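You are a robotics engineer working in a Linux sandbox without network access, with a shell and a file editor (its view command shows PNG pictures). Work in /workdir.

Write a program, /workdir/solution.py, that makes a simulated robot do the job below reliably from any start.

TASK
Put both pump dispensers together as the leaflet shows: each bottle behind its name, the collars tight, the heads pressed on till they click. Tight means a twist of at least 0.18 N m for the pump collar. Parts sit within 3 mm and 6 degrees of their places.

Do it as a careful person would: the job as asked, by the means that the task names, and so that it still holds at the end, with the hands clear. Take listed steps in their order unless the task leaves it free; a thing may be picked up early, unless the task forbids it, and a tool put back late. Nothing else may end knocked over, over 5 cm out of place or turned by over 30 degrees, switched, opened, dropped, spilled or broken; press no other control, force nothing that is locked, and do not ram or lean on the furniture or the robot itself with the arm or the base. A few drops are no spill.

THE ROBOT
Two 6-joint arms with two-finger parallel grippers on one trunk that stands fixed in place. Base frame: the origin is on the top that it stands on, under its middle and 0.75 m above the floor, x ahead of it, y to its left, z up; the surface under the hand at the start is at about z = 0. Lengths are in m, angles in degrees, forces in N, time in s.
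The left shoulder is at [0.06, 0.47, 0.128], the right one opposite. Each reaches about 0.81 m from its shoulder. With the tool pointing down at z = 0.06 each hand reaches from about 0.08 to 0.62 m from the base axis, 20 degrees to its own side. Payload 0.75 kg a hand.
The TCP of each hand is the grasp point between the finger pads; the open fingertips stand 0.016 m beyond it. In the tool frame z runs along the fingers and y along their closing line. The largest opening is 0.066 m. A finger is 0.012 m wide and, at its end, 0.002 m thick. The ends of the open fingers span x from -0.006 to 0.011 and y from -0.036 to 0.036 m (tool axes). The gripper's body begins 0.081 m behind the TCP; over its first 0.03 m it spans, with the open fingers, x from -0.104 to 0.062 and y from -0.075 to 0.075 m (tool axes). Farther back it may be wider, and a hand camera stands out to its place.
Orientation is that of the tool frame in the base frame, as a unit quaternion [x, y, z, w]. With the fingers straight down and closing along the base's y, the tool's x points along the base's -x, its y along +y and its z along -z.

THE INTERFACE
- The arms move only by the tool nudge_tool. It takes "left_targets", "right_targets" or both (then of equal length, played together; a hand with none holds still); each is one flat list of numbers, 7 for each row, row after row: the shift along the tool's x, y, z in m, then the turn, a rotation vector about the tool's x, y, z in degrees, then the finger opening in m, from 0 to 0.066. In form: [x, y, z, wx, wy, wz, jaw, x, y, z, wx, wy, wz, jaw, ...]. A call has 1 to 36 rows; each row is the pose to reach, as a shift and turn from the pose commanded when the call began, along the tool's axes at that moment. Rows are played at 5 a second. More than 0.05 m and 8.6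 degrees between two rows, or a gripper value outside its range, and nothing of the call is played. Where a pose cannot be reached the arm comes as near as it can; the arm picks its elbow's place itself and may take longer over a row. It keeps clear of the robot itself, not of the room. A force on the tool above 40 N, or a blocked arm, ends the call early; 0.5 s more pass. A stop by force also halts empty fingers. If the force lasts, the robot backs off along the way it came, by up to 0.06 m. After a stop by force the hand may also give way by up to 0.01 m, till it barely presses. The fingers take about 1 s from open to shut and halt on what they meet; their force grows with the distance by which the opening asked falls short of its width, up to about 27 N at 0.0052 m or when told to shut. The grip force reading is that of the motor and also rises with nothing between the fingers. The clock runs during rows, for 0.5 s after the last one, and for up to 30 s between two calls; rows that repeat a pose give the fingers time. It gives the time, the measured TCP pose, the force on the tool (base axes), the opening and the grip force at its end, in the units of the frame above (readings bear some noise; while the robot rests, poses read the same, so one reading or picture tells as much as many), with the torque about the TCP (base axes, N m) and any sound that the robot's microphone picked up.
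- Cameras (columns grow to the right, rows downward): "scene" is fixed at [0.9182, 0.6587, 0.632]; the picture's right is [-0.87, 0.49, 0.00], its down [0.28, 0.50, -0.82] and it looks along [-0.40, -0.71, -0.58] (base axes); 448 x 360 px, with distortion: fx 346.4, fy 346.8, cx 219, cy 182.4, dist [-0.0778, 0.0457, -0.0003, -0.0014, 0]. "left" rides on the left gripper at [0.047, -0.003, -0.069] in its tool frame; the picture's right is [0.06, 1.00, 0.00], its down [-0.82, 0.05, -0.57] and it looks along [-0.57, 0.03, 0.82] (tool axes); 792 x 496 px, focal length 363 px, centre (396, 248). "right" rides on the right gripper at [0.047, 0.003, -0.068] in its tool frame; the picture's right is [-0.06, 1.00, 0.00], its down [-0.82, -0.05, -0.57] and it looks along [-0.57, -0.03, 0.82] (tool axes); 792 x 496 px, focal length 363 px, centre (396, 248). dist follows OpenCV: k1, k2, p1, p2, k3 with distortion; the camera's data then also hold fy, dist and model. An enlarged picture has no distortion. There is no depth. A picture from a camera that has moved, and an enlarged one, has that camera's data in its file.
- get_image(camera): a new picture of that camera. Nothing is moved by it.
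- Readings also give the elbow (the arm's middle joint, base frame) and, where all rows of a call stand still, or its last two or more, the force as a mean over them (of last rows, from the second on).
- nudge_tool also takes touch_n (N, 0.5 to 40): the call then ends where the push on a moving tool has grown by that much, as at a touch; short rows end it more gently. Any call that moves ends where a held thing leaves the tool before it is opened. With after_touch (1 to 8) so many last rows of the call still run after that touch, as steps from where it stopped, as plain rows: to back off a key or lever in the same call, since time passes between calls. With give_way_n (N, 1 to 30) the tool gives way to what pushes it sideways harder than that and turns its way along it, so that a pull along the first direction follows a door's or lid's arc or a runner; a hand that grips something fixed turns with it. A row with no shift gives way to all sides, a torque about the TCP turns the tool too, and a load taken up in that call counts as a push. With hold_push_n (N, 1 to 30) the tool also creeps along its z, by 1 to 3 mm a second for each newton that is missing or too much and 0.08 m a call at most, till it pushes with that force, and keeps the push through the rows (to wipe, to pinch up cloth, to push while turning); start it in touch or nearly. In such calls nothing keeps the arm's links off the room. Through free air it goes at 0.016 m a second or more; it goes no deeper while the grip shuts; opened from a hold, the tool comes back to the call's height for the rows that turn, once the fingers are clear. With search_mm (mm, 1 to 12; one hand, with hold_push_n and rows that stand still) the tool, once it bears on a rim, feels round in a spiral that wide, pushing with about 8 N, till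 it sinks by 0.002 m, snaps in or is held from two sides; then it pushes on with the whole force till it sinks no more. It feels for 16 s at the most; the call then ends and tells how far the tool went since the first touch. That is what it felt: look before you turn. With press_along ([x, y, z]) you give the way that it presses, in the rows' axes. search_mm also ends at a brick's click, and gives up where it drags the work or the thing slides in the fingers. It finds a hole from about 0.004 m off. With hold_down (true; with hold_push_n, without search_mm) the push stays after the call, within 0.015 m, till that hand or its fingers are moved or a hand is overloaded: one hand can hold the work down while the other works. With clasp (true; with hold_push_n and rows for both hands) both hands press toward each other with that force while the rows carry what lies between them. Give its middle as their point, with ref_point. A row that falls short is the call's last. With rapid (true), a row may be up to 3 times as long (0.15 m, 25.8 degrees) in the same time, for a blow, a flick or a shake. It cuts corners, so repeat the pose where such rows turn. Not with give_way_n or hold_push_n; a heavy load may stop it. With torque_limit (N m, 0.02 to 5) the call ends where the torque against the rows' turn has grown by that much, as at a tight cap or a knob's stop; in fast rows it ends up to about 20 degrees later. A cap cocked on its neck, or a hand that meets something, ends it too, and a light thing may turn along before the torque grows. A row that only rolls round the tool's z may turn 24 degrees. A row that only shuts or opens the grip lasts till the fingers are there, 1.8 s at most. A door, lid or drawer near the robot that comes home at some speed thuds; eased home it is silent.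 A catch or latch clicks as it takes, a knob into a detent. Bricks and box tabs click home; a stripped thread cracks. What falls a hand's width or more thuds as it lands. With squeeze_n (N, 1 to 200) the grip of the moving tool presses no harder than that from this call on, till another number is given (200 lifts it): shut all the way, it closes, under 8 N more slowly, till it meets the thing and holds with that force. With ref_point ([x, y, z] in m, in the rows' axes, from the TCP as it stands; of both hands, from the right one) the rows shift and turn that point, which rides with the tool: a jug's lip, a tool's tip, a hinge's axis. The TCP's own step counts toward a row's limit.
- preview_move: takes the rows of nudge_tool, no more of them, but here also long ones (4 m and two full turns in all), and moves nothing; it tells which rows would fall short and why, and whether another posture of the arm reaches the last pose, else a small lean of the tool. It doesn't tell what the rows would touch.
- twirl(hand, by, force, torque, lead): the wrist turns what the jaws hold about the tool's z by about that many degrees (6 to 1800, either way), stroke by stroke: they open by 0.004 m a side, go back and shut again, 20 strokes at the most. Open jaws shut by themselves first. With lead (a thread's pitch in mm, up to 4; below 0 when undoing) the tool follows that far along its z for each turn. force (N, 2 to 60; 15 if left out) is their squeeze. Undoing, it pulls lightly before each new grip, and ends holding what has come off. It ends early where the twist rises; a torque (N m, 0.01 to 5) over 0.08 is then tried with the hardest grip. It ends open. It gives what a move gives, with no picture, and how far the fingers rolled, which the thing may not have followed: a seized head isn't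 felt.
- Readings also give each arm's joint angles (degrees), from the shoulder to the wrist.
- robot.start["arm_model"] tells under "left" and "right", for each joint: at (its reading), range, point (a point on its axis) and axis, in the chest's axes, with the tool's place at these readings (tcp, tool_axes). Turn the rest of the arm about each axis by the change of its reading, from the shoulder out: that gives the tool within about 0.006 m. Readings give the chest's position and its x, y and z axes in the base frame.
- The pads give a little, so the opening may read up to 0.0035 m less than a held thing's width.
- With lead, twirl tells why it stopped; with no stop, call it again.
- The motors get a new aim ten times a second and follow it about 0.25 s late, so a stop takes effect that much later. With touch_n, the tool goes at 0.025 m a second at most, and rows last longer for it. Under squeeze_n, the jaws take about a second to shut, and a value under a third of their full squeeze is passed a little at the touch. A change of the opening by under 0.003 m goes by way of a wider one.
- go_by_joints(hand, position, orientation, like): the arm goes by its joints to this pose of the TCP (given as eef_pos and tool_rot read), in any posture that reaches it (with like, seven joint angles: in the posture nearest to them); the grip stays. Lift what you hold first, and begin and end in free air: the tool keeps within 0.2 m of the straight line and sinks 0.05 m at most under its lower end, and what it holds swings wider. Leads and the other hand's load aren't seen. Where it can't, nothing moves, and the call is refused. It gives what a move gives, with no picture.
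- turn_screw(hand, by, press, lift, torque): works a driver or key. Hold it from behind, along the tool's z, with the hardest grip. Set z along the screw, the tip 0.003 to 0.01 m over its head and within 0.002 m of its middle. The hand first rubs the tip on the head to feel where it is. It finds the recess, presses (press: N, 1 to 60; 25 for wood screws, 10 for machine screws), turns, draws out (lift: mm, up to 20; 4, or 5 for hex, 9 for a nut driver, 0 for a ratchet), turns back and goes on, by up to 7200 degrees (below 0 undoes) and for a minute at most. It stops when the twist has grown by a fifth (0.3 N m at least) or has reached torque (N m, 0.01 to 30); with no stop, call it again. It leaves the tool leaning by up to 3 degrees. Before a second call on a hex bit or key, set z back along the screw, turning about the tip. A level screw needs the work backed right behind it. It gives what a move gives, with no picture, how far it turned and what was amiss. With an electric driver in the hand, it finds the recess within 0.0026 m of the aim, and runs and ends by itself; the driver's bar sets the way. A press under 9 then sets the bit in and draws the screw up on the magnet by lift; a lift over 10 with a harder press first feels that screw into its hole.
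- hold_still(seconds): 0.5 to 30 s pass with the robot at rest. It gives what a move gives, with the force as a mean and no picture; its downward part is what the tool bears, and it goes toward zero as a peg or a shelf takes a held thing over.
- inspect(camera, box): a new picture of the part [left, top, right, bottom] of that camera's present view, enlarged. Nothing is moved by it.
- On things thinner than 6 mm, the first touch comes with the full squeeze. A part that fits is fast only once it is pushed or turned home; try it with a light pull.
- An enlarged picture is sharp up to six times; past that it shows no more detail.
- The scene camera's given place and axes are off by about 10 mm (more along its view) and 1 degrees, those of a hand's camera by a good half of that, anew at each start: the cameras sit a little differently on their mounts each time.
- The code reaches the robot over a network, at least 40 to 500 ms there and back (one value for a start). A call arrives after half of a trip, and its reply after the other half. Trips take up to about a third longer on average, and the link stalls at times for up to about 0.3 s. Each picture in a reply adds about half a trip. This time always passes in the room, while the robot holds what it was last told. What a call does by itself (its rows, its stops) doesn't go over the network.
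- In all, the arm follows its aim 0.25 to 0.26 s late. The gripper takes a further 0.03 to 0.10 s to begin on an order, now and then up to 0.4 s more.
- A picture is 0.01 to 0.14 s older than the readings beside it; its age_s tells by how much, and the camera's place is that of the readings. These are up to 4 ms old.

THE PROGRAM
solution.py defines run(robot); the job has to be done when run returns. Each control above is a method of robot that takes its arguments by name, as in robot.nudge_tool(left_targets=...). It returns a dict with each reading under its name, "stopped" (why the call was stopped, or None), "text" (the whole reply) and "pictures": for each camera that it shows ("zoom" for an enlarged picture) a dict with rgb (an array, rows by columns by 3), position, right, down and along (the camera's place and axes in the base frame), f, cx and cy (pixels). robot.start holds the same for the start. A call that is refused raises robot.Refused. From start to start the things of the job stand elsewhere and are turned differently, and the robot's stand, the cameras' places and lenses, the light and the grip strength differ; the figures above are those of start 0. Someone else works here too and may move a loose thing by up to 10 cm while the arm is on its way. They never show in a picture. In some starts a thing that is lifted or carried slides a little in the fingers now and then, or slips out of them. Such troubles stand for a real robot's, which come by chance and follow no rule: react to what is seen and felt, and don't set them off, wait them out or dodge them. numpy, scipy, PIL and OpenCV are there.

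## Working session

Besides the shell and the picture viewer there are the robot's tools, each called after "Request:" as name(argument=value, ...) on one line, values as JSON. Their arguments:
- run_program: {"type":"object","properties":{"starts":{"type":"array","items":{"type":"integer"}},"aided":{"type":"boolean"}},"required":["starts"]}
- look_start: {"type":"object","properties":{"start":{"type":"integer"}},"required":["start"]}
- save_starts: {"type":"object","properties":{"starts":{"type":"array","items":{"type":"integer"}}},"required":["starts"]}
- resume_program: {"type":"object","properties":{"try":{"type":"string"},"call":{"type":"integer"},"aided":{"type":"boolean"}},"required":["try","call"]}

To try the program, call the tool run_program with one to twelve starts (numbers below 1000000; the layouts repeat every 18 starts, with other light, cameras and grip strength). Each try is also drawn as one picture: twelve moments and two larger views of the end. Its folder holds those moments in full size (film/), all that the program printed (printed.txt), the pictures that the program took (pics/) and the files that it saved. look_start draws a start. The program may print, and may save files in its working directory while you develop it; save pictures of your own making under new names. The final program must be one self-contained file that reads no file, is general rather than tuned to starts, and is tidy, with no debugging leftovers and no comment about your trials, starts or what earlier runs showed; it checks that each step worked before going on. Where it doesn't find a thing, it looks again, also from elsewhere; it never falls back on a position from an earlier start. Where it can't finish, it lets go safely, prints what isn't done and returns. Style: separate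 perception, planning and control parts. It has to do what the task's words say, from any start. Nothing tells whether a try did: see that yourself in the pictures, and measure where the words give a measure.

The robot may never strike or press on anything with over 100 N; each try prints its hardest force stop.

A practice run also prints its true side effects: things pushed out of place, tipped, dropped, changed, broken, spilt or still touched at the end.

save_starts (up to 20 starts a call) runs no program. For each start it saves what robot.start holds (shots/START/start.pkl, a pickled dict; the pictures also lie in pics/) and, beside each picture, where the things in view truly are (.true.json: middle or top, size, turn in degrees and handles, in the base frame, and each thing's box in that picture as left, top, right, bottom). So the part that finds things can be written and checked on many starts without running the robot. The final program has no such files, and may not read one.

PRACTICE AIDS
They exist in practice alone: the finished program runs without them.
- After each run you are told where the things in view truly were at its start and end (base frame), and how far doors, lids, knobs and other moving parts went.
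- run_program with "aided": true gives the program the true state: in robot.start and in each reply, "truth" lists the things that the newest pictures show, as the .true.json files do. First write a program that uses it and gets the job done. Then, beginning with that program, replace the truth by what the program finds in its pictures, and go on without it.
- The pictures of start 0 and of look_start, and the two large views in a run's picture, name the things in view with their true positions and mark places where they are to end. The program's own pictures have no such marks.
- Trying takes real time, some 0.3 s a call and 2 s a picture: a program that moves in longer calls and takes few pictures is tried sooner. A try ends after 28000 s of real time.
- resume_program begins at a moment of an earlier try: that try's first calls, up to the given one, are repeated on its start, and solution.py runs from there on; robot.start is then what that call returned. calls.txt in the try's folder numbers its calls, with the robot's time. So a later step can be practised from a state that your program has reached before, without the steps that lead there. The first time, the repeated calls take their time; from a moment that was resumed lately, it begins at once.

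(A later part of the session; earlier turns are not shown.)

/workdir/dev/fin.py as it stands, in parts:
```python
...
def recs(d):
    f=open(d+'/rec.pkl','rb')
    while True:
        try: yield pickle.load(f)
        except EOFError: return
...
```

```bash
cd /workdir/dev; cat src/i_skills.py
```

```text
# --------------------------------------------------------------------------
# Control: what one hand does with its tray and its dispenser
# --------------------------------------------------------------------------

SLOW, GENTLE, FIRM = 4, 14, 200
TIGHT = 0.25


class Hand:
    """An arm with its camera, and the steps that it can take."""

    def __init__(self, robot, side, assembly):
        self.side, self.inward, self.assembly = side, -SIDES[side], assembly
        self.arm = Arm(robot, side)
        self.camera = HandCamera(robot, self.arm)
        self.bench = Bench(self.camera, assembly)
        self.fitted = assembly.fitted[side]
        self.threaded = self.tight = self.straight = False
        self.taken_at = None

    # ---- getting about

    def over(self, x, outward, z, heading, tilt):
        """A tool pose that is given alike for both hands: y counts outward, the heading inward."""
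        return Pose((x, -self.inward * outward, z), tool_axes(self.inward * heading, tilt))

    def travel(self, goal, jaw=None):
        hanging = self.bench.load.grip if self.bench.load else 0
        self.arm.go(*plan_route(self.arm.model, self.arm.pose, goal, self.bench.bulk(), hanging), jaw=jaw, rest=2)

    def look_at(self, point, swerve=0, distance=290):
        self.travel(plan_look(self.arm.model, self.camera.mount, point, swerve * self.inward, distance, self.bench.bulk()),
                    JAW_OPEN)

    def park(self):
        self.travel(self.over(450, 290, 260 if self.bench.load else 200, 25, 12))
        self.arm.take_command()

    def carries(self):
        return self.bench.holds() and self.bench.load not in self.fitted

    def let_go(self):
        """Frees the fingers; a part that they hold goes back to where it was taken."""
        if self.carries():
            self.travel(self.arm.model.eased(self.taken_at.raised(max(25, self.bench.load.grip))))
            self.arm.go(self.taken_at.raised(2), speed=8)
        self.release()

    def release(self):
        if self.bench.load:
            self.bench.note_release()
        self.arm.set_jaw(min(self.arm.gap + 17, JAW_OPEN))

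    # ---- finding things

    def wake(self):
        self.arm.take_command()
        self.arm.go(Pose((430, self.arm.pose.p[1], 250), tool_axes(0, 0)), self.over(450, 290, 250, 0, -10))

    def learn_mount(self):
        for x, heading in ((450, 60), (430, 90), (480, 30)):
            self.arm.go(self.over(x, 220, 200, heading, -5), jaw=12)
            shots = []
            for jaw in (12, 36, JAW_OPEN):
                self.arm.set_jaw(jaw)
                shots.append((self.camera.picture(), self.arm.gap))
            if self.camera.find_mount(shots) > 0.55:
                return
        raise Trouble(f"the {self.side} camera does not show its fingers")

    def survey_tray(self):
        """Finds the tray, and learns the arm's errors by looking at it from several places."""
        for x, outward in ((450, 290), (430, 230), (480, 350)):
            self.arm.go(self.over(x, outward, 250, 0, -10), jaw=JAW_OPEN, rest=2)
            if self.bench.see_tray(Pose((x - 10, -self.inward * (outward + 40), TRAY_TOP)), 110, range(-32, 33, 4)):
                break
        else:
            raise Trouble(f"the {self.side} tray is not to be seen")
        for ahead, heading, tilt, distance in ((130, -30, 0, 270), (170, 15, 15, 330), (110, 65, -5, 280)):
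            point, axes = self.bench.tray @ (ahead, 50 * self.inward, 20), tool_axes(self.inward * heading, tilt)
            self.arm.go(Pose(point - axes @ (self.camera.mount @ (UP * distance)), axes), rest=2)
            self.bench.see_tray(self.bench.tray, 18, (-2, 0, 2))

    def find_holder(self):
        """The holder's pose, once two looks in a row agree on it; None if they never do."""
        point, last = self.bench.holder.p if self.bench.holder else np.array([520.0, 0, 0]), None
        for swerve, elsewhere in zip((-20, 0, -30, 15, -10, 0), ((600, 0), (450, 0), (520, 90), (520, -90), (520, 0)) * 2):
            self.look_at(point, swerve, 330)
            pose = self.bench.search_holder()
            if pose and last and np.abs(pose.step_from(last)).max() < 5:
                return pose
            point, last = pose.p if pose else np.array([*elsewhere, 0.0]), pose
        return None

    def size_up_holder(self):
        self.look_at(self.bench.holder.p)
        self.bench.level_by_holder()

    def size_up_part(self, kind, swerve=0):
        """Looks at a part from where all of it shows; tells whether it is where it was last seen."""
        self.look_at(self.bench.loose[kind] @ (UP * kind.height / 2), swerve, 200)
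        return self.bench.see_part(kind, 10, 12)

    def find_part(self, kind):
        """Searches from several places, till the part shows at the same spot twice."""
        centre = self.bench.loose[kind].p * (1, 1, 0)
        for swerve, shift in ((0, (0, 0)), (-50, (0, 0)), (40, (0, 0)), (0, (70, 0)), (0, (0, 70)), (0, (0, -70))):
            self.look_at(centre + (*shift, 0), swerve, 280)
            if self.bench.search_part(kind) and self.size_up_part(kind, swerve / 2):
                return
        raise Trouble(f"the {kind.name} is not to be seen")

    # ---- taking a part

    def reach_for(self, kind):
        """Brings the open fingers round a part; tells whether it was where it was last seen."""
        arm, bench, gap = self.arm, self.bench, min(kind.width + 26, JAW_OPEN)
        if kind is BOTTLE and not self.size_up_part(kind):
            return False
        axes = plan_grip(arm.model, kind, bench.loose[kind], bench.seat(kind), bench.bulk(kind), gap)

        def grip():
            return pinching(bench.loose[kind] @ (UP * kind.grip), axes)

        self.travel(grip().raised(35), gap)
        if not bench.see_part(kind, 12, 12 * (kind is HEAD)):
            return False
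        arm.go(grip().raised(25), grip().raised(2), speed=15)
        if not bench.see_part(kind, 3, 0):
            return False
        arm.settle(grip(), across=1.0, height=0.9, angle=1.5)
        return True

    def take(self, kind):
        if not self.reach_for(kind):
            self.find_part(kind)
            if not self.reach_for(kind):
                raise Trouble(f"the {kind.name} does not stay where it was seen")
        self.arm.set_jaw(0, squeeze_n=FIRM if kind in (BOTTLE, COLLAR, HEAD) else GENTLE)
        self.bench.note_grip(kind, self.bench.loose.pop(kind))
        if not self.bench.holds():
            raise Trouble(f"the fingers missed the {kind.name}")
        self.taken_at, self.arm.heard = self.arm.pose, ""
        self.arm.go(self.taken_at.raised(85 if kind is BARREL else 20), speed=10, rest=0)

    # ---- putting it in

    def holding_at(self, twist, height):
        """The tool's pose that has the held part at a height over its seat."""
        return self.bench.seat(self.bench.load).turned(twist).raised(height) @ self.bench.held.inverse()

    def line_up(self, kind, twist):
        """Brings the held part to the mouth of its seat; a long one hides that, so the first look is from aside."""
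        arm, bench = self.arm, self.bench
        clear = self.assembly.top(self.side) - kind.seat
        aside = np.array([-10, -75 * self.inward, -10]) * (kind.grip > 50)
        self.travel(arm.model.eased(self.holding_at(twist, clear + 22).shifted(aside)))
        bench.see_seat(20)
        arm.go(arm.model.eased(self.holding_at(twist, clear + 12)), self.holding_at(twist, clear + 4), speed=15)
        bench.see_seat(3)
        if clear > kind.entry + 8:
            if kind is COLLAR:
                arm.settle(self.holding_at(twist, clear + 4), bench.held.p, across=2, height=3, angle=2)
            arm.go(self.holding_at(twist, kind.entry + 4), speed=12)
            bench.see_seat(3)
        arm.settle(self.holding_at(twist, kind.entry + 3), bench.held @ (UP * 50 * (kind is BARREL)))

    def lower(self, twist, height):
        """Lowers the held part to a height over its seat, and stirs it where it catches; tells whether it got there."""
        goal, foot = self.holding_at(twist, height), self.bench.held.p
        self.arm.go(goal, speed=4)
        for radius in (1.5, 3.0):
            left = -self.arm.miss(goal, foot)[2]
            if left < 3.5:
                return True
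            circle = [about_z(angle) @ (radius, 0, left - 3) for angle in range(0, 361, 45)]
            self.arm.go(*[goal.shifted(shift).turned(2 * shift[1]) for shift in circle], goal, speed=4, force=-1.5 * UP)
        return self.arm.miss(goal, foot)[2] > -3.5

    def fit(self, kind):
        arm, bench = self.arm, self.bench
        twist = plan_fit(arm.model, kind, bench.held, bench.seat(kind))[0]
        self.line_up(kind, twist)
        for height in sorted({max(kind.entry - 7, kind.release), kind.release}, reverse=True):
            if not self.lower(twist, height):
                arm.go(self.holding_at(twist, kind.entry + 10), speed=6)
                if kind is BOTTLE:
                    self.let_go()
                raise Trouble(f"the {kind.name} does not go in")
        if kind is HEAD:
            self.press_on(twist)
        self.withdraw()

    def withdraw(self):
        self.release()
        self.arm.go(self.arm.pose.raised(30), speed=15, rest=2)

    def centre(self, twist):
        """Brings the held head, and the piston's tip in it, onto the collar's axis."""
        arm, bench = self.arm, self.bench
        bench.see_seat(3)
        height = bench.rise(HEAD, arm.pose @ bench.held) - 0.4
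        arm.settle(self.holding_at(twist, height), bench.held.p, across=0.5, height=1.2, angle=0.8)

    def press_on(self, twist):
        arm = self.arm
        self.centre(twist)
        for push in (7, 11, 15, 19, 24):
            try:
                arm.go(self.holding_at(twist, 2), force=-push * UP, rest=3)
            finally:
                if "snap" in arm.heard or "click" in arm.heard:
                    self.fitted.append(HEAD)
            if HEAD in self.fitted:
                arm.go(self.holding_at(twist, 0), force=-UP)
                return self.centre(twist)
        arm.go(self.holding_at(twist, HEAD.entry + 10), speed=6)
        raise Trouble("the head does not click")

    def hover(self, kind, swerve):
        """Brings the open hand over a fitted part; with no swerve, a hand that is there stays as it is."""
        point = self.bench.seat(kind) @ (UP * (kind.release + kind.grip + 30))
        if swerve or level_length(self.arm.pose @ PINCH - point) > 20:
            self.travel(pinching(point, tool_axes(self.arm.model.heading_to(point) + swerve, 25)), JAW_OPEN)

    def check(self, kind, limit=3.5):
        """Makes sure that a part sits on its seat, and gives its pose; if it does not, it counts as loose again."""
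        for swerve in (0, -25, 25):
            self.hover(kind, swerve)
            pose = self.bench.see_fitted(kind)
            if pose and -6 < self.bench.rise(kind, pose) < limit:
                return pose
        self.reject(kind, pose)

    def reject(self, kind, pose=None):
        if not self.threaded:
            self.fitted.remove(kind)
            self.bench.loose[kind] = pose or self.bench.seat(kind)
        raise Trouble(f"the {kind.name} does not sit in its place")

    def tighten(self):
        """Turns the collar stroke by stroke, till it is down and two strokes in a row have met the twist."""
        arm, bench, gap = self.arm, self.bench, COLLAR.width + 15
        pose, bulk = self.check(COLLAR, COLLAR.release + 4), bench.bulk()
        point = pose @ (UP * COLLAR.grip)
        stroke = plan_stroke(arm.model, point, bulk[level_length(bulk - point) > 35], gap)
        arm.go(arm.model.eased(pinching(point + UP * 20, stroke[len(stroke) // 2])), jaw=gap, rest=0)
        way_back, stops = stroke[:len(stroke) // 2:3], 0
        for _ in range(400 // len(stroke) + 4):
            arm.go(*[pinching(point, axes) for axes in way_back[::-1]], rest=2)
            pose = bench.see_fitted(COLLAR)
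            if not pose:
                raise Trouble("the collar does not show between the fingers")
            point, way_back = pose @ (UP * COLLAR.grip), stroke[::3]
            arm.settle(pinching(point, stroke[0]), across=1.2, height=2, angle=2, tries=3)
            arm.set_jaw(0, squeeze_n=20)
            self.threaded = True
            try:
                arm.go(*[pinching(point, axes) for axes in stroke[1:]], force=-2 * UP, torque_limit=TIGHT)
                stops = 0
            except Stopped as stop:
                way_back = [axes for axes in way_back if rotvec_of(axes @ arm.pose.R.T)[2] > -8]
                stops += "torque" in str(stop)
            arm.set_jaw(gap)
            self.tight = stops >= 2 and bench.rise(COLLAR, pose) < 3
            if self.tight:
                return arm.go(arm.model.eased(arm.pose.raised(35)), speed=15, rest=2)
        raise Trouble("the collar does not get tight")

    def add(self, kind):
        """Takes the leaflet's step for one part, from whatever state that part is in."""
        if kind not in self.fitted:
            if not self.bench.load:
                self.take(kind)
            self.fit(kind)
        if kind is COLLAR and not self.tight:
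            self.tighten()
        if kind not in HIDDEN:
            self.check(kind)
        elif "thud" in self.arm.heard:
            self.reject(kind)

    def rock_head(self, tipped):
        """Takes hold of the fitted head, works the piston against the way it has tipped, and leaves both upright."""
        arm, bench, gap = self.arm, self.bench, HEAD.width + 24
        seat, bulk = bench.seat(HEAD), bench.bulk()
        axes = plan_regrip(arm.model, seat, bulk[level_length(bulk - seat.p) > 46], gap)
        self.travel(pinching(seat @ (UP * HEAD.grip), axes).raised(25), gap)
        pose = bench.see_fitted(HEAD)
        if not pose:
            raise Trouble("the head does not show between the fingers")
        grip = pinching(pose @ (UP * HEAD.grip), axes)
        arm.go(grip.raised(20), grip.raised(1), speed=15)
        arm.settle(grip, across=1.2, height=1.5, angle=1.5, tries=3)
        arm.set_jaw(0, squeeze_n=FIRM)
        bench.note_grip(HEAD, pose)
        bench.see_seat(3)
        height = bench.rise(HEAD, arm.pose @ bench.held)
        arm.go(*[self.holding_at(twist, height).swung(-4 * unit(tipped * (1, 1, 0)), bench.seat(PISTON).p)
                 for twist in (0, 20, -20, 0)], speed=4, force=-4 * UP, rest=2)
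        arm.go(self.holding_at(0, height), speed=4, force=-UP)
        self.centre(0)
        self.withdraw()

    def straighten(self):
        """The piston can tip over on its spring. This sets it upright, till a look shows the head straight."""
        self.size_up_holder()
        for attempt in range(6):
            self.look_at(self.bench.seat(COLLAR) @ (UP * COLLAR.height), distance=190)
            flaw = self.bench.see_head()
            worst = max(level_length(flaw) / 2, level_length(flaw[3:]) / 3, abs(flaw[5]) / 3.5)
            self.straight = worst < 1 + 0.08 * attempt
            if self.straight:
                return
            self.rock_head(flaw[3:])
        raise Trouble("the head does not stay straight")

    # ---- sliding the holder

    def grip_holder(self, handle):
        arm, bench, clear = self.arm, self.bench, handle.tool.shifted(handle.retreat)
        self.travel(bench.holder @ clear, handle.gap)
        bench.see_holder(self.camera.view(), 20)
        arm.go(bench.holder @ clear, bench.holder @ handle.tool, speed=12)
        arm.settle(bench.holder @ handle.tool, across=2, height=2, angle=2, tries=3)
        for squeeze in (SLOW, FIRM):
            arm.set_jaw(0, squeeze_n=squeeze)
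        if abs(arm.gap + 1 - handle.width) > 4:
            raise Trouble("the fingers missed the holder")

    def slide(self, handle, goal):
        arm, bench = self.arm, self.bench
        hold = bench.holder.standing(0).inverse() @ arm.pose
        arm.drag(goal @ hold)
        bench.holder = (arm.pose @ hold.inverse()).standing(0)
        for jaw in (0, handle.gap):
            arm.set_jaw(jaw)
        arm.go(arm.pose.shifted(bench.holder.R @ handle.retreat), speed=15, rest=2)
        bench.see_holder(self.camera.view(), 30)
```

```bash
cd /workdir/dev; cat src/j_job.py; cat x10.py
```

```text
# --------------------------------------------------------------------------
# The job
# --------------------------------------------------------------------------

TRIES = 6


class Job:
    def __init__(self, robot):
        self.robot, self.assembly = robot, Assembly()
        self.hands = {side: Hand(robot, side, self.assembly) for side in SIDES}
        self.holder = None          # where the holder is
        self.home = None            # where it stood before it was first slid
        self.place = WORK_PLACE     # where it is wanted

    def free_hands(self):
        return [hand for hand in self.hands.values() if not hand.bench.load]

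    def note_holder(self, pose):
        self.holder = pose.standing(0)
        for hand in self.hands.values():
            hand.bench.holder = self.holder

    def find_holder(self):
        for hand in self.free_hands():
            pose = hand.find_holder()
            hand.park()
            if pose:
                return self.note_holder(pose)
        raise Trouble("the holder is not to be seen")

    def bring_holder(self):
        """Slides the holder to where it is wanted, in as many stages as the arms' reach asks for."""
        for attempt in range(TRIES):
            way = self.place.step_from(self.holder)
            if level_length(way) < 15 + attempt and abs(way[5]) < 12 + attempt / 2:
                return
            bulk = np.vstack([hand.bench.bulk(HOLDER) for hand in self.hands.values()])
            side, handle, share = plan_slide({hand.side: hand.arm.model for hand in self.free_hands()},
                                             self.assembly, self.holder, self.place, bulk)
            hand = self.hands[side]
            try:
                hand.grip_holder(handle)
                self.home = self.home or hand.bench.holder.standing(0)
                hand.slide(handle, self.holder.stepped(way * share))
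                self.note_holder(hand.bench.holder)
                hand.park()
            except Trouble:
                hand.release()
                hand.park()
                self.find_holder()
        raise Trouble("the holder does not slide to its place")

    def read_names(self):
        """Gives each hand the pocket whose name plate has the colour of its bottle; else the leaflet's order holds."""
        right, left = (self.hands[side].bench for side in ("right", "left"))
        if right.bottle_tints and left.bottle_tints:
            wanted = unit(np.mean(right.bottle_tints, 0) - np.mean(left.bottle_tints, 0))
            far_side = name_contrast(scene_view(self.robot, self.holder.p, 150), self.holder)
            facing, contrast = max((far_side, right.names, left.names), key=lambda seen: abs(seen[1] @ wanted))
            if abs(contrast @ wanted) > 0.08:
                self.assembly.assign(facing, contrast @ wanted < 0)

    def sort_out(self, hand, trouble):
        if not hand.carries():
            hand.release()
        hand.park()
        if isinstance(trouble, HolderMoved):
            self.find_holder()
            self.bring_holder()

    def insist(self, hand, step, *arguments):
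        """Takes a step, and after any trouble sorts things out and takes it again."""
        trouble = None
        for _ in range(TRIES):
            try:
                if trouble:
                    self.sort_out(hand, trouble)
                step(*arguments)
                return hand.park()
            except Trouble as newest:
                trouble = newest
        raise trouble

    def assemble(self):
        for hand in self.hands.values():
            hand.wake()
        for hand in self.hands.values():
            hand.learn_mount()
            hand.survey_tray()
        self.find_holder()
        self.bring_holder()
        for hand in self.hands.values():
            self.insist(hand, hand.size_up_holder)
        self.read_names()
        for kind, hand in itertools.product(KINDS, self.hands.values()):
            self.insist(hand, hand.add, kind)

    def clear_hands(self):
        for hand in self.hands.values():
            if hand.bench.tray and (hand.bench.load or abs(hand.arm.pose.p[1]) < 250 or hand.arm.pose.p[2] < 170):
                hand.let_go()
                hand.park()

    def return_holder(self):
        """Slides the holder back to where it stood, stopping a little short so that the heads stay in reach."""
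        if self.home:
            way = WORK_PLACE.step_from(self.home)
            self.place = self.home.shifted(unit(way[:3]) * min(level_length(way), 22)).turned(np.clip(way[5], -10, 10))
            self.bring_holder()

    def straighten_heads(self):
        for hand in self.hands.values():
            if HEAD in hand.fitted:
                self.insist(hand, hand.straighten)

    def undone(self):
        steps = []
        for side, hand in self.hands.items():
            steps += [f"fitting the {side} {kind.name}" for kind in KINDS if kind not in hand.fitted]
            steps += [f"tightening the {side} collar"] * (not hand.tight)
            steps += [f"setting the {side} head straight"] * (not hand.straight)
        return steps


def run(robot):
    job = Job(robot)
    for stage in (job.assemble, job.clear_hands, job.return_holder, job.straighten_heads, job.clear_hands):
        try:
            stage()
        except (Trouble, robot.Refused) as trouble:
            print(f"Gave up: {trouble}.")
    if job.undone():
        print(f"Not done: {', '.join(job.undone())}.")

def report(h,tag):
    b=h.bench; pose=b.see_fitted(HEAD); s=b.seat(HEAD)
    def tl(k):
        T=[t for t in REC.truth if k in t['name'] and np.hypot(*(np.array(t['centre'][:2])*1000-s.p[:2]))<40]
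        return T[0]['tilt'] if T else -1
    if not pose: raise Trouble('no head')
    log('REPORT',h.side,tag,*(s.inverse()@pose.p).round(1),*rotvec_of(s.R.T@pose.R).round(1),tl('piston'),tl('head')); return pose
FOOT,COL,TIP=0,16,38
# (press, [(lean, pivot, lift, twist)...]), final lean, final pivot, exact
REM={'plain':([],0,FOOT,True),
     'tip':([(1,[(-3,TIP,0,0)])],-1,COL,False),
     'stay':([(2,[(-5,FOOT,0,0)])],-3,FOOT,True),
     'lift':([(0,[(0,FOOT,2,0),(-3,TIP,2,0)]),(3,[(-3,TIP,0,0)])],-1,FOOT,True),
     'mirror':([(1,[(-9,FOOT,0,0)])],-2,FOOT,False),
     'mirrorpress':([(5,[(-4,FOOT,0,0),(-9,FOOT,0,0)])],-2,FOOT,False),
     'mirrorstay':([(1,[(-9,FOOT,0,0)])],-5,FOOT,False),
     'twist':([(4,[(-4,FOOT,0,t) for t in(0,20,-20,0)])],-2,FOOT,False)}
def trial(h,name,soft):
    a,b,kind=h.arm,h.bench,HEAD
    seat,bulk=b.seat(HEAD),b.bulk()
    axes=plan_regrip(a.model,seat,bulk[level_length(bulk-seat.p)>46],48)
    h.travel(pinching(seat@(UP*HEAD.grip),axes).raised(30),48)
    b.see_holder(h.camera.view(),8)
    pose=report(h,'late')
    if not name: return
    g=pinching(pose@(UP*HEAD.grip),axes); a.go(g.raised(25),g.raised(1),speed=15); a.settle(g,across=1.2,height=1.5,angle=1.5,tries=3)
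    a.set_jaw(0,squeeze_n=FIRM); b.note_grip(HEAD,pose); b.see_seat(3); z=b.rise(HEAD,a.pose@b.held)
    def goal(lean,pivot,lift=0,twist=0): return h.holding_at(twist,z+lift).swung(lean*seat.R[:,1],b.seat(PISTON).p+UP*pivot)
    moves,end,pivot,exact=REM[name]
    a.go(goal(7,FOOT),speed=4,force=-UP)
    for force,poses in moves: a.go(*[goal(*p) for p in poses],speed=3,force=-force*UP,rest=2)
    if moves: b.see_seat(3); p=a.pose@b.held; s=b.seat(HEAD); log('MID',name,s.inverse()@p.p,rotvec_of(s.R.T@p.R),truth('piston',s.p))
    a.go(goal(end,pivot),speed=3,force=-UP)
    b.see_seat(3)
    if exact: a.settle(goal(end,pivot,-.4),b.held.p,across=.5,height=1.2,angle=.8,tries=6)
    p=a.pose@b.held; s=b.seat(HEAD); log('HELD',name,s.inverse()@p.p,rotvec_of(s.R.T@p.R),truth('piston',s.p))
    if soft: a.set_jaw(0,squeeze_n=1)
    h.withdraw(); report(h,name+'S'*soft)
    REC.hold_still(seconds=6); report(h,'wait')
def main(robot):
    job=Job(robot); rng=np.random.default_rng(int(abs(robot.start['left_eef_pos'][0])*1e4+abs(robot.start['right_eef_pos'][1])*1e4))
    W={s:w for s,w in zip(SIDES,rng.permutation([0,4]))}; log('WELD',W)
    po=Hand.press_on; ha=Hand.holding_at
    def press_on(s,twist):
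        Hand.holding_at=lambda s,t,z:ha(s,t,z).swung(-W[s.side]*(HEAD not in s.fitted)*s.bench.seat(HEAD).R[:,1],s.bench.seat(HEAD).p+UP*8)
        try: po(s,twist)
        finally: Hand.holding_at=ha
    Hand.press_on=press_on
    job.assemble()
    order={s:list(rng.permutation(list(REM)))+[None] for s in SIDES}
    for k in range(len(REM)+1):
        for s,h in job.hands.items(): job.insist(h,trial,h,order[s][k],int(rng.integers(2)))
    job.return_holder()
```

```bash
cd /workdir; cd dev; cat mk.sh z_spy.py wrap.py snap.py; cat lib.py fin.py
```

```text
#!/bin/bash
cd /workdir/dev; cat src/*.py wrap.py snap.py "$@" > ../solution.py; python3 -c "import ast;ast.parse(open('../solution.py').read())"

def save(view,items,name):
    cv2.imwrite('v%04d_%s.jpg'%(REC.n-1,name),draw(view,items),[cv2.IMWRITE_JPEG_QUALITY,90])
def C(kind,pose): return '[%.1f %.1f z%.1f y%.1f l%.1f]'%(*(pose@(UP*kind.height/2))[:2],pose.p[2],pose.yaw,pose.lean)
KOF={id(k.shape):k for k in KINDS}
import sys
def _m(m,view,shape,who):
    k=KOF.get(id(shape)); name=k.name if k else 'tray' if who=='see_tray' else 'holder'
    save(view,[(shape,m.pose)],who+'_'+name)
    return '%s %s %s sc %.2f n %d %s'%(who,name,C(k,m.pose) if k else P(m.pose),m.score,m.count,truth(name,m.pose.p))
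def _loc(m,view,shape,*a,**k):
    who=sys._getframe(2).f_code.co_name
    return None if who in('<listcomp>','search_holder') else _m(m,view,shape,who)
spy(None,'locate',_loc)
spy(Bench,'match_fitted',lambda m,s,view,kind,sig:_m(m,view,kind.shape,'guide' if sig[2]<1 else 'done'))
def _held(view,s):
    c,view.covers=view.covers,[]; p=s.arm.pose@s.held; m=refine([(view,s.load.shape)],p,1e6*np.eye(6),reaches=(1.5,)); t=_m(m,view,s.load.shape,'held'); view.covers=c
    return t+' at %s gap %.1f'%(s.held@(UP*s.load.grip),s.arm.gap)
spy(Bench,'see_held',_held)
spy(Bench,'search_holder',lambda p,s:P(p)+truth('holder',p.p) if p else 'none')
spy(HandCamera,'find_mount',lambda r,s,_:'%.2f %s'%(r,s.mount.p-s.told_mount.p))
spy(None,'name_contrast',lambda r,*a:str((r[0],r[1]*100)))
spy(Assembly,'assign',lambda r,s,*a:str(a))
spy(None,'plan_slide',lambda r,m,a,h,g,b:'%s %s tilt %d w %d share %.1f from %s to %s'%(r[0],r[1].tool@PINCH,180-r[1].tool.lean,r[1].width,r[2],P(h),P(g)))
spy(None,'plan_grip',lambda r,m,k,p,*a:'%s %s tilt %.0f swerve %.0f'%(m.side,k.name,180-Pose(R=r).lean,wrap(bearing(r[:,1])-90-m.heading_to(p.p))))
spy(None,'plan_stroke',lambda r,*a:'%d tilt %.0f'%(len(r),180-Pose(R=r[0]).lean))
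_settle=Arm.settle
def settle(s,g,point=PINCH,**k):
    n=REC.n; r=_settle(s,g,point,**k); log('settle',sys._getframe(1).f_code.co_name,REC.n-n,'' if r else 'FAILED',s.miss(g,point)); return r
Arm.settle=settle
def state(s,tag):
    REC.get_image(camera='scene'); p=s.pose.p
    log('   ',tag,*[k+truth(k,p)[4:] for k in('collar','piston','head','bottle','holder')])
spy(Arm,'drag',lambda r,s,g:str(s.miss(g)))
spy(Hand,'lower',lambda r,s,t,h:'%s %s %s'%(h,r,s.arm.miss(s.holding_at(t,h),s.bench.held.p)))
_go=Arm.go
def go(s,*poses,**k):
    try: _go(s,*poses,**k)
    finally:
        if 'force' in k and 'torque_limit' not in k: log('   push',k['force'],'miss',s.miss(poses[-1]),'lag6 %.2f'%(s.joints-s.aim)[5],'F',s.force,'T',s.torque,'gap %.1f'%s.gap)
Arm.go=go
def _init(s,*a): Exception.__init__(s,*a); log('TROUBLE',*a)
Trouble.__init__=_init
def zoom(point,name,span=110):
    cv2.imwrite('z%04d_%s.jpg'%(REC.n,name),np.uint8(scene_view(REC,point,span).rgb[...,::-1]))
spy(Job,'straighten_heads',lambda r,s:zoom(s.holder.p+UP*90,'end') or 'END '+str(s.undone()))
def tr(b): p=b.seat(HEAD).p; return ' '.join(k[0]+truth(k,p)[4:] for k in('collar','piston','head','holder'))
spy(Bench,'see_head',lambda r,s:'%s %s %s'%(s.side,r,tr(s)))
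def heads(s,tag):
    if HEAD in s.fitted and 'truth' in REC.start: REC.get_image(camera='scene'); return tag+' | '.join(tr(h.bench) for h in JOBS[-1].hands.values())
spy(Hand,'grip_holder',lambda r,s,h:heads(s,''))
keep_snaps(globals())

# ---- development wrapper ----
import pickle, time, traceback
np.set_printoptions(precision=2, suppress=True, linewidth=220)
_f=open('log.txt','w')
def log(*a): print('%4d %5.0f'%(REC.n,REC.clock),*a,file=_f,flush=True)
class Rec:
    def __init__(s,robot):
        global REC; REC=s
        s.robot=robot; s.start=robot.start; s.Refused=robot.Refused; s.f=open('rec.pkl','wb'); s.n=0; s.tag=''; s.clock=0; s.truth=robot.start.get('truth',[])
        s.put('start',{},robot.start)
    def put(s,name,kw,r):
        r2={k:v for k,v in r.items() if k!='pictures'}
        r2['pictures']={k:{a:b for a,b in v.items() if a!='rgb'} for k,v in r.get('pictures',{}).items()} if name in('start','get_image','inspect') else {}
        if name not in('start','get_image','inspect'): r2.pop('truth',None)
        pickle.dump((s.n,s.tag,name,kw,r2),s.f); s.f.flush(); s.n+=1; s.clock=r.get('clock',s.clock)
        if 'clock' in r: s.last=r
        if name in('get_image','inspect'): s.truth=r.get('truth',[])
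        elif name!='start':
            x=[l for l in r['text'].split('\n') if l and not l.startswith(('left_','right_','chest','clock','stops so far')) and 'joints allow' not in l]
            if x or r['stopped']: log('   >>',x,r['stopped'])
    def __getattr__(s,name):
        def f(**kw):
            r=getattr(s.robot,name)(**kw); s.put(name,kw,r); return r
        return f
main=run
def run(robot):
    robot=Rec(robot)
    try: main(robot)
    except BaseException: log(traceback.format_exc()); print(traceback.format_exc()[-150:])
    log('cpu',time.process_time())
def draw(view,items,gamma=0.7):
    im=np.uint8(255*(view.rgb[...,::-1]/255)**gamma).copy()
    for shape,pose in items:
        _,px,n=view.outline(shape,pose)
        if len(px)==0: continue
        off,cl=view.edges_near(px,n,2)
        for (x,y),o,c in zip(px,off,cl): cv2.circle(im,(int(x*16),int(y*16)),12,(0,255,0) if c>0.3 and abs(o)<1 else (0,0,255),-1,cv2.LINE_AA,4)
    return im
def P(p): return '(%.1f %.1f %.1f y%.1f l%.1f)'%(*p.p,p.yaw,p.lean)
def truth(name,near):
    T=[t for t in REC.truth if name in t['name'] and 'board' not in t['name']]
    if not T: return '-'
    t=min(T,key=lambda t:np.hypot(*(np.array(t['centre'][:2])*1000-near[:2])))
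    return 'TRUE(%d %d z%d..%d y%d l%d)'%(*np.rint(np.array(t['centre'][:2])*1000),*np.rint(np.array(t['foot_top_z'])*1000),t['yaw']-90,t['tilt'])
def spy(cls,name,fmt):
    f=getattr(cls,name) if cls else globals()[name]
    def g(*a,**k):
        t=time.process_time(); r=f(*a,**k); t=time.process_time()-t; x=fmt(r,*a,**k)
        if x: log(name,x,'%.1fs'%t if t>0.5 else '')
        return r
    setattr(cls,name,g) if cls else globals().__setitem__(name,g)

# ---- snapshots of the Job's state ----
import pickle, io
def dump_job(job,G):
    class Pk(pickle.Pickler):
        def persistent_id(s,o):
            if isinstance(o,type) and o.__name__ in G and o.__module__==G['Pose'].__module__: return o.__name__
            if isinstance(o,G['Kind']): return o.name.upper()
            if o is job.robot: return 'ROBOT'
    b=io.BytesIO(); Pk(b).dump(job); return b.getvalue()
def load_job(data,G,robot):
    class Un(pickle.Unpickler):
        def persistent_load(s,k): return robot if k=='ROBOT' else G[k]
    return Un(io.BytesIO(data)).load()
def keep_snaps(G,path='snaps.pkl'):
    import sys
    f=open(path,'wb'); J=G.setdefault('JOBS',[]); init=G['Job'].__init__; view=G['HandCamera'].view; park=G['Hand'].park
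    def put(tag,side): 
        if J: pickle.dump((G['REC'].n-1,tag,side,dump_job(J[-1],G)),f); f.flush()
    def i(s,*a): init(s,*a); J.append(s)
    def v(s): r=view(s); put('/'.join(n for n in(sys._getframe(k).f_code.co_name for k in range(1,6)) if n!='g'),s.arm.side); return r
    def p(s): park(s); put('park',s.side)
    G['Job'].__init__=i; G['HandCamera'].view=v; G['Hand'].park=p
def snaps(d):
    out=[]
    with open(f'/workdir/runs/{d}/snaps.pkl','rb') as f:
        while True:
            try: out.append(pickle.load(f))
            except Exception: return out
import os; os.environ['OMP_NUM_THREADS']=os.environ['OPENBLAS_NUM_THREADS']='1'
import sys,json; sys.path.insert(0,'/workdir/dev')
from util import *
exec(''.join(open(f).read() for f in sorted(glob.glob('/workdir/dev/src/*.py'))))
np.set_printoptions(precision=2,suppress=True,linewidth=200)
def P(p): return '(%.1f %.1f %.1f y%.1f l%.1f)'%(*p.p,p.yaw,p.lean)
def draw(view,items,gamma=0.7,zoom=1,at=None,size=None):
    im=np.uint8(255*(view.rgb[...,::-1]/255)**gamma).copy(); o=np.zeros(2)
    if at is not None:
        o=view.project(at)-np.array(size)/2/zoom; im=cv2.warpAffine(im,np.array([[zoom,0,-o[0]*zoom],[0,zoom,-o[1]*zoom]]),size,flags=cv2.INTER_CUBIC)
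    for shape,pose in items:
        _,px,n=view.outline(shape,pose)
        if len(px)==0: continue
        off,cl=view.edges_near(px,n,2)
        for (x,y),f,c in zip((px-o)*zoom,off,cl): cv2.circle(im,(int(x*16),int(y*16)),14,(0,255,0) if c>0.3 and abs(f)<1 else (0,0,255),-1,cv2.LINE_AA,4)
    return im
def label(im,t):
    for c,k in(((0,0,0),3),((0,255,255),1)): cv2.putText(im,t,(3,14),0,.45,c,k,cv2.LINE_AA)
    return im
from snap import *
class Still:
    """robot that only serves one recorded picture"""
    def __init__(s,p): s.p=p
    def get_image(s,camera): return {'pictures':{camera:dict(s.p,rgb=rgb(s.p))}}
def shots(pattern,want):
    """yields (run, n, hand, picture) for snapshots where want(tag,hand)"""
    for d in sorted(glob.glob(f'/workdir/runs/{pattern}*')):
        if not os.path.exists(d+'/snaps.pkl'): continue
        Q={p['n']:p for p in pics(d)}; d=d.split('/')[-1]
        for n,tag,side,data in snaps(d):
            if tag=='park': continue
            h=load_job(data,globals(),Still(Q[n])).hands[side]
            if want(tag,h): yield d,n,h,Q[n]
def true(p,name,near):
    T=[t for t in p['truth'] or [] if name in t['name'] and 'board' not in t['name'] and np.hypot(*(np.array(t['centre'][:2])*1000-near[:2]))<40]
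    return T[0] if T else None
# final true state of runs: fin.py 017
import sys,glob,pickle,numpy as np
def recs(d):
    f=open(d+'/rec.pkl','rb')
    while True:
        try: yield pickle.load(f)
        except EOFError: return
if __name__=='__main__':
  for d in sorted(glob.glob(f'/workdir/runs/{sys.argv[1]}*')):
    T=[r for r in recs(d) if r[4].get('truth')][-1][4]['truth']
    if len(sys.argv)>2: print([t for t in T if 'head' in t['name'] or 'piston' in t['name']][:2]); sys.argv.pop()
    h=[t for t in T if 'holder' in t['name']][0]; out=d.split('/')[-1]
    for b in [t for t in T if 'bottle' in t['name']]:
        out+=' | '+b['name'][:4]
        for k in('collar','piston','head'):
            c=[t for t in T if k in t['name'] and np.hypot(*np.subtract(t['centre'],b['centre'])[:2])<.04]
            if c: t=c[0]; out+=' %s(%.1f %.1f z%.1f l%.0f%s)'%(k[0],*np.subtract(t['centre'],b['centre'])[:2]*1000,t['centre'][2]*1000,t['tilt'],' y%d'%(t['yaw']-h['yaw']) if k=='head' else '')
    print(out)
```

View /workdir/start0/pics/000_scene.png

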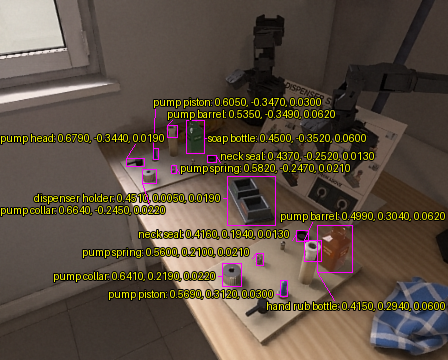

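```bash
cd /workdir/dev; cat rep.py; python3 rep.py 021 | head -60; python3 - <<'E'
import sys; sys.argv=['x']
from fin import recs
import glob,numpy as np
for d in sorted(glob.glob('/workdir/runs/021*'))[:3]:
    R=[r for r in recs(d) if r[4].get('truth')]
    print(d,[t['name'] for t in R[-1][4]['truth']])
    print([t for t in R[0][4]['truth'] if 'spring' in t['name']])
E
```

```text
import sys,glob,re,numpy as np,collections
np.set_printoptions(precision=1,suppress=True,linewidth=220)
T=collections.defaultdict(list); H={}
for d in sorted(glob.glob(f'/workdir/runs/{sys.argv[1]}_*')):
    R={'right':[],'left':[]}; W=None
    for l in open(d+'/log.txt'):
        if 'WELD' in l: W=dict(zip(R,map(int,re.findall(r'(\d)\)?[,}]',l))))
        if 'HELD' in l: held=np.array(re.findall(r'-?\d+\.\d*',l.split('HELD')[1])[:6],float)
        if 'REPORT' in l: w=l.split(); R[w[3]].append((w[4],np.array(w[5:],float),held if w[4] not in('late','wait') else None))
    for s,r in R.items():
        if not r: continue
        key=(d[-2:],s[0],W[s]); H[key]={'first':r[0][1]}
        for i,(n,v,h) in enumerate(r):
            if n not in('late','wait') and i+2<len(r) and r[i+2][0]=='late': T[n.rstrip('S')].append((key,n[-1]=='S',v,r[i+1][1],r[i+2][1],h)); H[key][n.rstrip('S')]=r[i+2][1]
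for n,t in T.items():
    print(n.ljust(12),'p now',''.join('%d'%min(x[2][6],9) for x in t),'late',''.join('%d'%min(x[4][6],9) for x in t),'soft',''.join('%d'%x[1] for x in t),'head wy held/now/wait/late',np.mean([[x[5][4],x[2][4],x[3][4],x[4][4]] for x in t],0),'p late %.1f'%np.mean([x[4][6] for x in t]))
for s in(0,1): print('soft',s,np.mean([[x[2][6],x[4][6]] for t in T.values() for x in t if x[1]==s],0))
for w in(0,4): print('weld',w,np.mean([[x[2][6],x[4][6],x[4][7],x[4][4]] for t in T.values() for x in t if x[0][2]==w],0),'first',[int(v['first'][6]) for k,v in H.items() if k[2]==w],np.array([v['first'][4] for k,v in H.items() if k[2]==w]))
for k,v in H.items(): print(*k,' '.join('%s %d/%.1f'%(n[:7],v[n][6],v[n][4]) for n in ['first',*T] if n in v))
stay         p now 6165513213211032128123 late 6166513223111032119223 soft 1011000010010110000010 head wy held/now/wait/late [-2.9 -0.1 -0.   0.3] p late 2.8
plain        p now 6265716298628532409538 late 6366717298628534409638 soft 0000010111010010010001 head wy held/now/wait/late [0.  2.9 2.9 3.4] p late 5.1
twist        p now 6256723224212132219228 late 6257723224111032219228 soft 1011111110001110001011 head wy held/now/wait/late [-2.   0.4  0.5  0.8] p late 3.3
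lift         p now 5165513213121231213113 late 5168613213111231213213 soft 1111100010001101100100 head wy held/now/wait/late [-1.   0.2  0.2  0.8] p late 2.6
tip          p now 6157704267111831109118 late 6157714288111832109228 soft 0100110101000110110001 head wy held/now/wait/late [-1.   1.3  1.3  1.8] p late 4.0
mirrorstay   p now 6264723113212033223115 late 6164713113211033223116 soft 1000111010001000110101 head wy held/now/wait/late [-5.1 -0.5 -0.5 -0.2] p late 2.6
mirror       p now 3164723223122130129018 late 3155723223121131129128 soft 0110010010001110011011 head wy held/now/wait/late [-2.   0.2  0.1  0.5] p late 3.0
mirrorpress  p now 3048723223032133229123 late 3048723223021133229123 soft 0000111010010011011110 head wy held/now/wait/late [-2.   0.9  0.9  1.1] p late 2.9
soft 0 [2.9 3.1]
soft 1 [3.5 3.5]
weld 0 [3.5 3.5 2.7 1.1] first [2, 5, 7, 4, 3, 1, 2, 3, 2, 3, 2] [ 0.4  3.   5.7 -0.2  0.5 -0.2 -0.2  0.3 -0.8  2.4  0.9]
weld 4 [2.9 3.1 2.  1. ] first [6, 5, 0, 3, 4, 0, 2, 1, 1, 2, 4] [ 5.2  2.7  0.1  1.   2.1  0.4  1.3 -0.9  1.5  0.5  1.6]
33 r 4 first 6/5.2 stay 6/5.6 plain 6/5.4 twist 6/5.8 lift 5/4.4 tip 6/5.2 mirrors 6/6.4 mirror 3/2.4 mirrorp 3/3.3
33 l 0 first 2/0.4 stay 1/-2.6 plain 3/0.8 twist 2/-1.9 lift 1/-0.6 tip 1/-0.9 mirrors 1/-2.3 mirror 1/-1.8 mirrorp 0/-1.2
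39 r 0 first 5/3.0 stay 6/3.3 plain 6/3.3 twist 5/4.9 lift 6/4.0 tip 5/2.9 mirrors 6/3.6 mirror 5/3.0 mirrorp 4/5.3
39 l 4 first 5/2.7 stay 6/4.7 plain 6/4.0 twist 7/5.7 lift 8/5.5 tip 7/5.1 mirrors 4/2.1 mirror 5/3.1 mirrorp 8/6.2
40 r 0 first 7/5.7 stay 5/3.9 plain 7/5.7 twist 7/5.6 lift 6/3.6 tip 7/5.8 mirrors 7/6.6 mirror 7/7.1 mirrorp 7/8.1
40 l 4 first 0/0.1 stay 1/-1.0 plain 1/-0.4 twist 2/-1.5 lift 1/-0.5 tip 1/-0.4 mirrors 1/-1.5 mirror 2/-1.7 mirrorp 2/-1.1
42 r 0 first 4/-0.2 stay 3/-0.5 plain 7/2.0 twist 3/-1.1 lift 3/0.0 tip 4/0.1 mirrors 3/-0.4 mirror 3/-0.5 mirrorp 3/-1.0
42 l 4 first 3/1.0 stay 2/-1.8 plain 2/1.5 twist 2/-0.5 lift 2/0.2 tip 2/-0.6 mirrors 1/-0.8 mirror 2/-0.8 mirrorp 2/0.3
44 r 4 first 4/2.1 stay 2/-0.2 plain 9/6.3 twist 2/-0.6 lift 1/0.1 tip 8/5.6 mirrors 1/-2.2 mirror 2/0.2 mirrorp 2/0.1
44 l 0 first 3/0.5 stay 3/-0.1 plain 8/7.2 twist 4/1.4 lift 3/0.7 tip 8/4.6 mirrors 3/-0.6 mirror 3/0.7 mirrorp 3/1.6
46 r 4 first 0/0.4 stay 1/-1.5 plain 6/5.5 twist 1/-0.9 lift 1/0.0 tip 1/-0.8 mirrors 2/0.6 mirror 1/-1.1 mirrorp 0/0.9
46 l 0 first 1/-0.2 stay 1/0.3 plain 2/0.8 twist 1/-1.1 lift 1/-0.3 tip 1/-0.3 mirrors 1/-1.9 mirror 2/-1.5 mirrorp 2/0.1
48 r 4 first 2/1.3 stay 1/-0.6 plain 8/6.4 twist 1/-0.9 lift 1/0.1 tip 1/0.5 mirrors 1/-3.1 mirror 1/-0.9 mirrorp 1/-0.1
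48 l 0 first 2/-0.2 stay 0/-1.8 plain 5/2.7 twist 0/-1.7 lift 2/0.4 tip 8/5.8 mirrors 0/-3.1 mirror 1/-1.2 mirrorp 1/-0.4
49 r 0 first 3/0.3 stay 3/-0.4 plain 3/-1.6 twist 3/-1.0 lift 3/0.4 tip 3/-1.0 mirrors 3/-1.6 mirror 3/-0.7 mirrorp 3/-0.9
49 l 4 first 1/-0.9 stay 2/-2.7 plain 4/2.4 twist 2/-2.0 lift 1/-1.6 tip 2/-0.3 mirrors 3/-3.0 mirror 1/-0.6 mirrorp 3/-2.3
50 r 4 first 1/1.5 stay 1/-0.6 plain 4/2.9 twist 2/-0.3 lift 2/-0.4 tip 1/-0.2 mirrors 2/-1.0 mirror 1/-0.9 mirrorp 2/-0.2
50 l 0 first 2/-0.8 stay 1/-1.8 plain 0/-0.1 twist 1/-2.0 lift 1/-1.0 tip 0/-1.3 mirrors 2/-2.0 mirror 2/-2.1 mirrorp 2/-1.0
52 r 0 first 3/2.4 stay 9/5.5 plain 9/5.8 twist 9/6.7 lift 3/1.3 tip 9/5.3 mirrors 3/1.0 mirror 9/5.6 mirrorp 9/6.9
52 l 4 first 2/0.5 stay 2/-0.4 plain 6/4.5 twist 2/-2.4 lift 2/-0.7 tip 2/-0.1 mirrors 1/-3.3 mirror 1/-0.4 mirrorp 1/-1.2
53 r 0 first 2/0.9 stay 2/-1.4 plain 3/2.5 twist 2/-1.1 lift 1/0.3 tip 2/-0.2 mirrors 1/-0.2 mirror 2/-0.9 mirrorp 2/0.5
53 l 4 first 4/1.6 stay 3/1.0 plain 8/6.3 twist 8/5.7 lift 3/1.0 tip 8/5.2 mirrors 6/2.6 mirror 8/4.1 mirrorp 3/1.0
/workdir/runs/021_start29 ['dispenser holder', 'soap bottle', 'neck seal', 'pump barrel', 'valve ball', 'pump piston', 'hand rub bottle', 'neck seal', 'pump barrel', 'valve ball', 'pump spring', 'pump piston', 'pump collar', 'pump head', 'pump collar', 'pump head']
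[{'name': 'pump spring', 'centre': [0.584, -0.247, 0.021], 'size': [0.015, 0.015, 0.025], 'yaw': -90.0, 'tilt': 0, 'foot_top_z': [0.008, 0.033]}]
/workdir/runs/021_start33 ['dispenser holder', 'soap bottle', 'valve ball', 'pump piston', 'hand rub bottle', 'neck seal', 'pump piston', 'pump collar', 'pump head', 'pump collar', 'pump head', 'soap pump board', 'hand rub pump board', 'checked towel', 'napkin', 'dispenser leaflet']
[{'name': 'pump spring', 'centre': [0.591, -0.243, 0.021], 'size': [0.015, 0.015, 0.025], 'yaw': -92.0, 'tilt': 0, 'foot_top_z': [0.008, 0.033]}, {'name': 'pump spring', 'centre': [0.585, 0.228, 0.021], 'size': [0.015, 0.015, 0.025], 'yaw': -72.0, 'tilt': 0, 'foot_top_z': [0.008, 0.033]}]
/workdir/runs/021_start39 ['dispenser holder', 'soap bottle', 'neck seal', 'valve ball', 'pump piston', 'hand rub bottle', 'pump piston', 'pump collar', 'pump head', 'pump collar', 'pump head', 'soap pump board', 'hand rub pump board', 'napkin', 'dispenser leaflet']
[{'name': 'pump spring', 'centre': [0.586, -0.232, 0.021], 'size': [0.015, 0.015, 0.025], 'yaw': -92.0, 'tilt': 0, 'foot_top_z': [0.008, 0.033]}, {'name': 'pump spring', 'centre': [0.581, 0.266, 0.021], 'size': [0.015, 0.015, 0.025], 'yaw': -91.0, 'tilt': 0, 'foot_top_z': [0.008, 0.033]}]
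```

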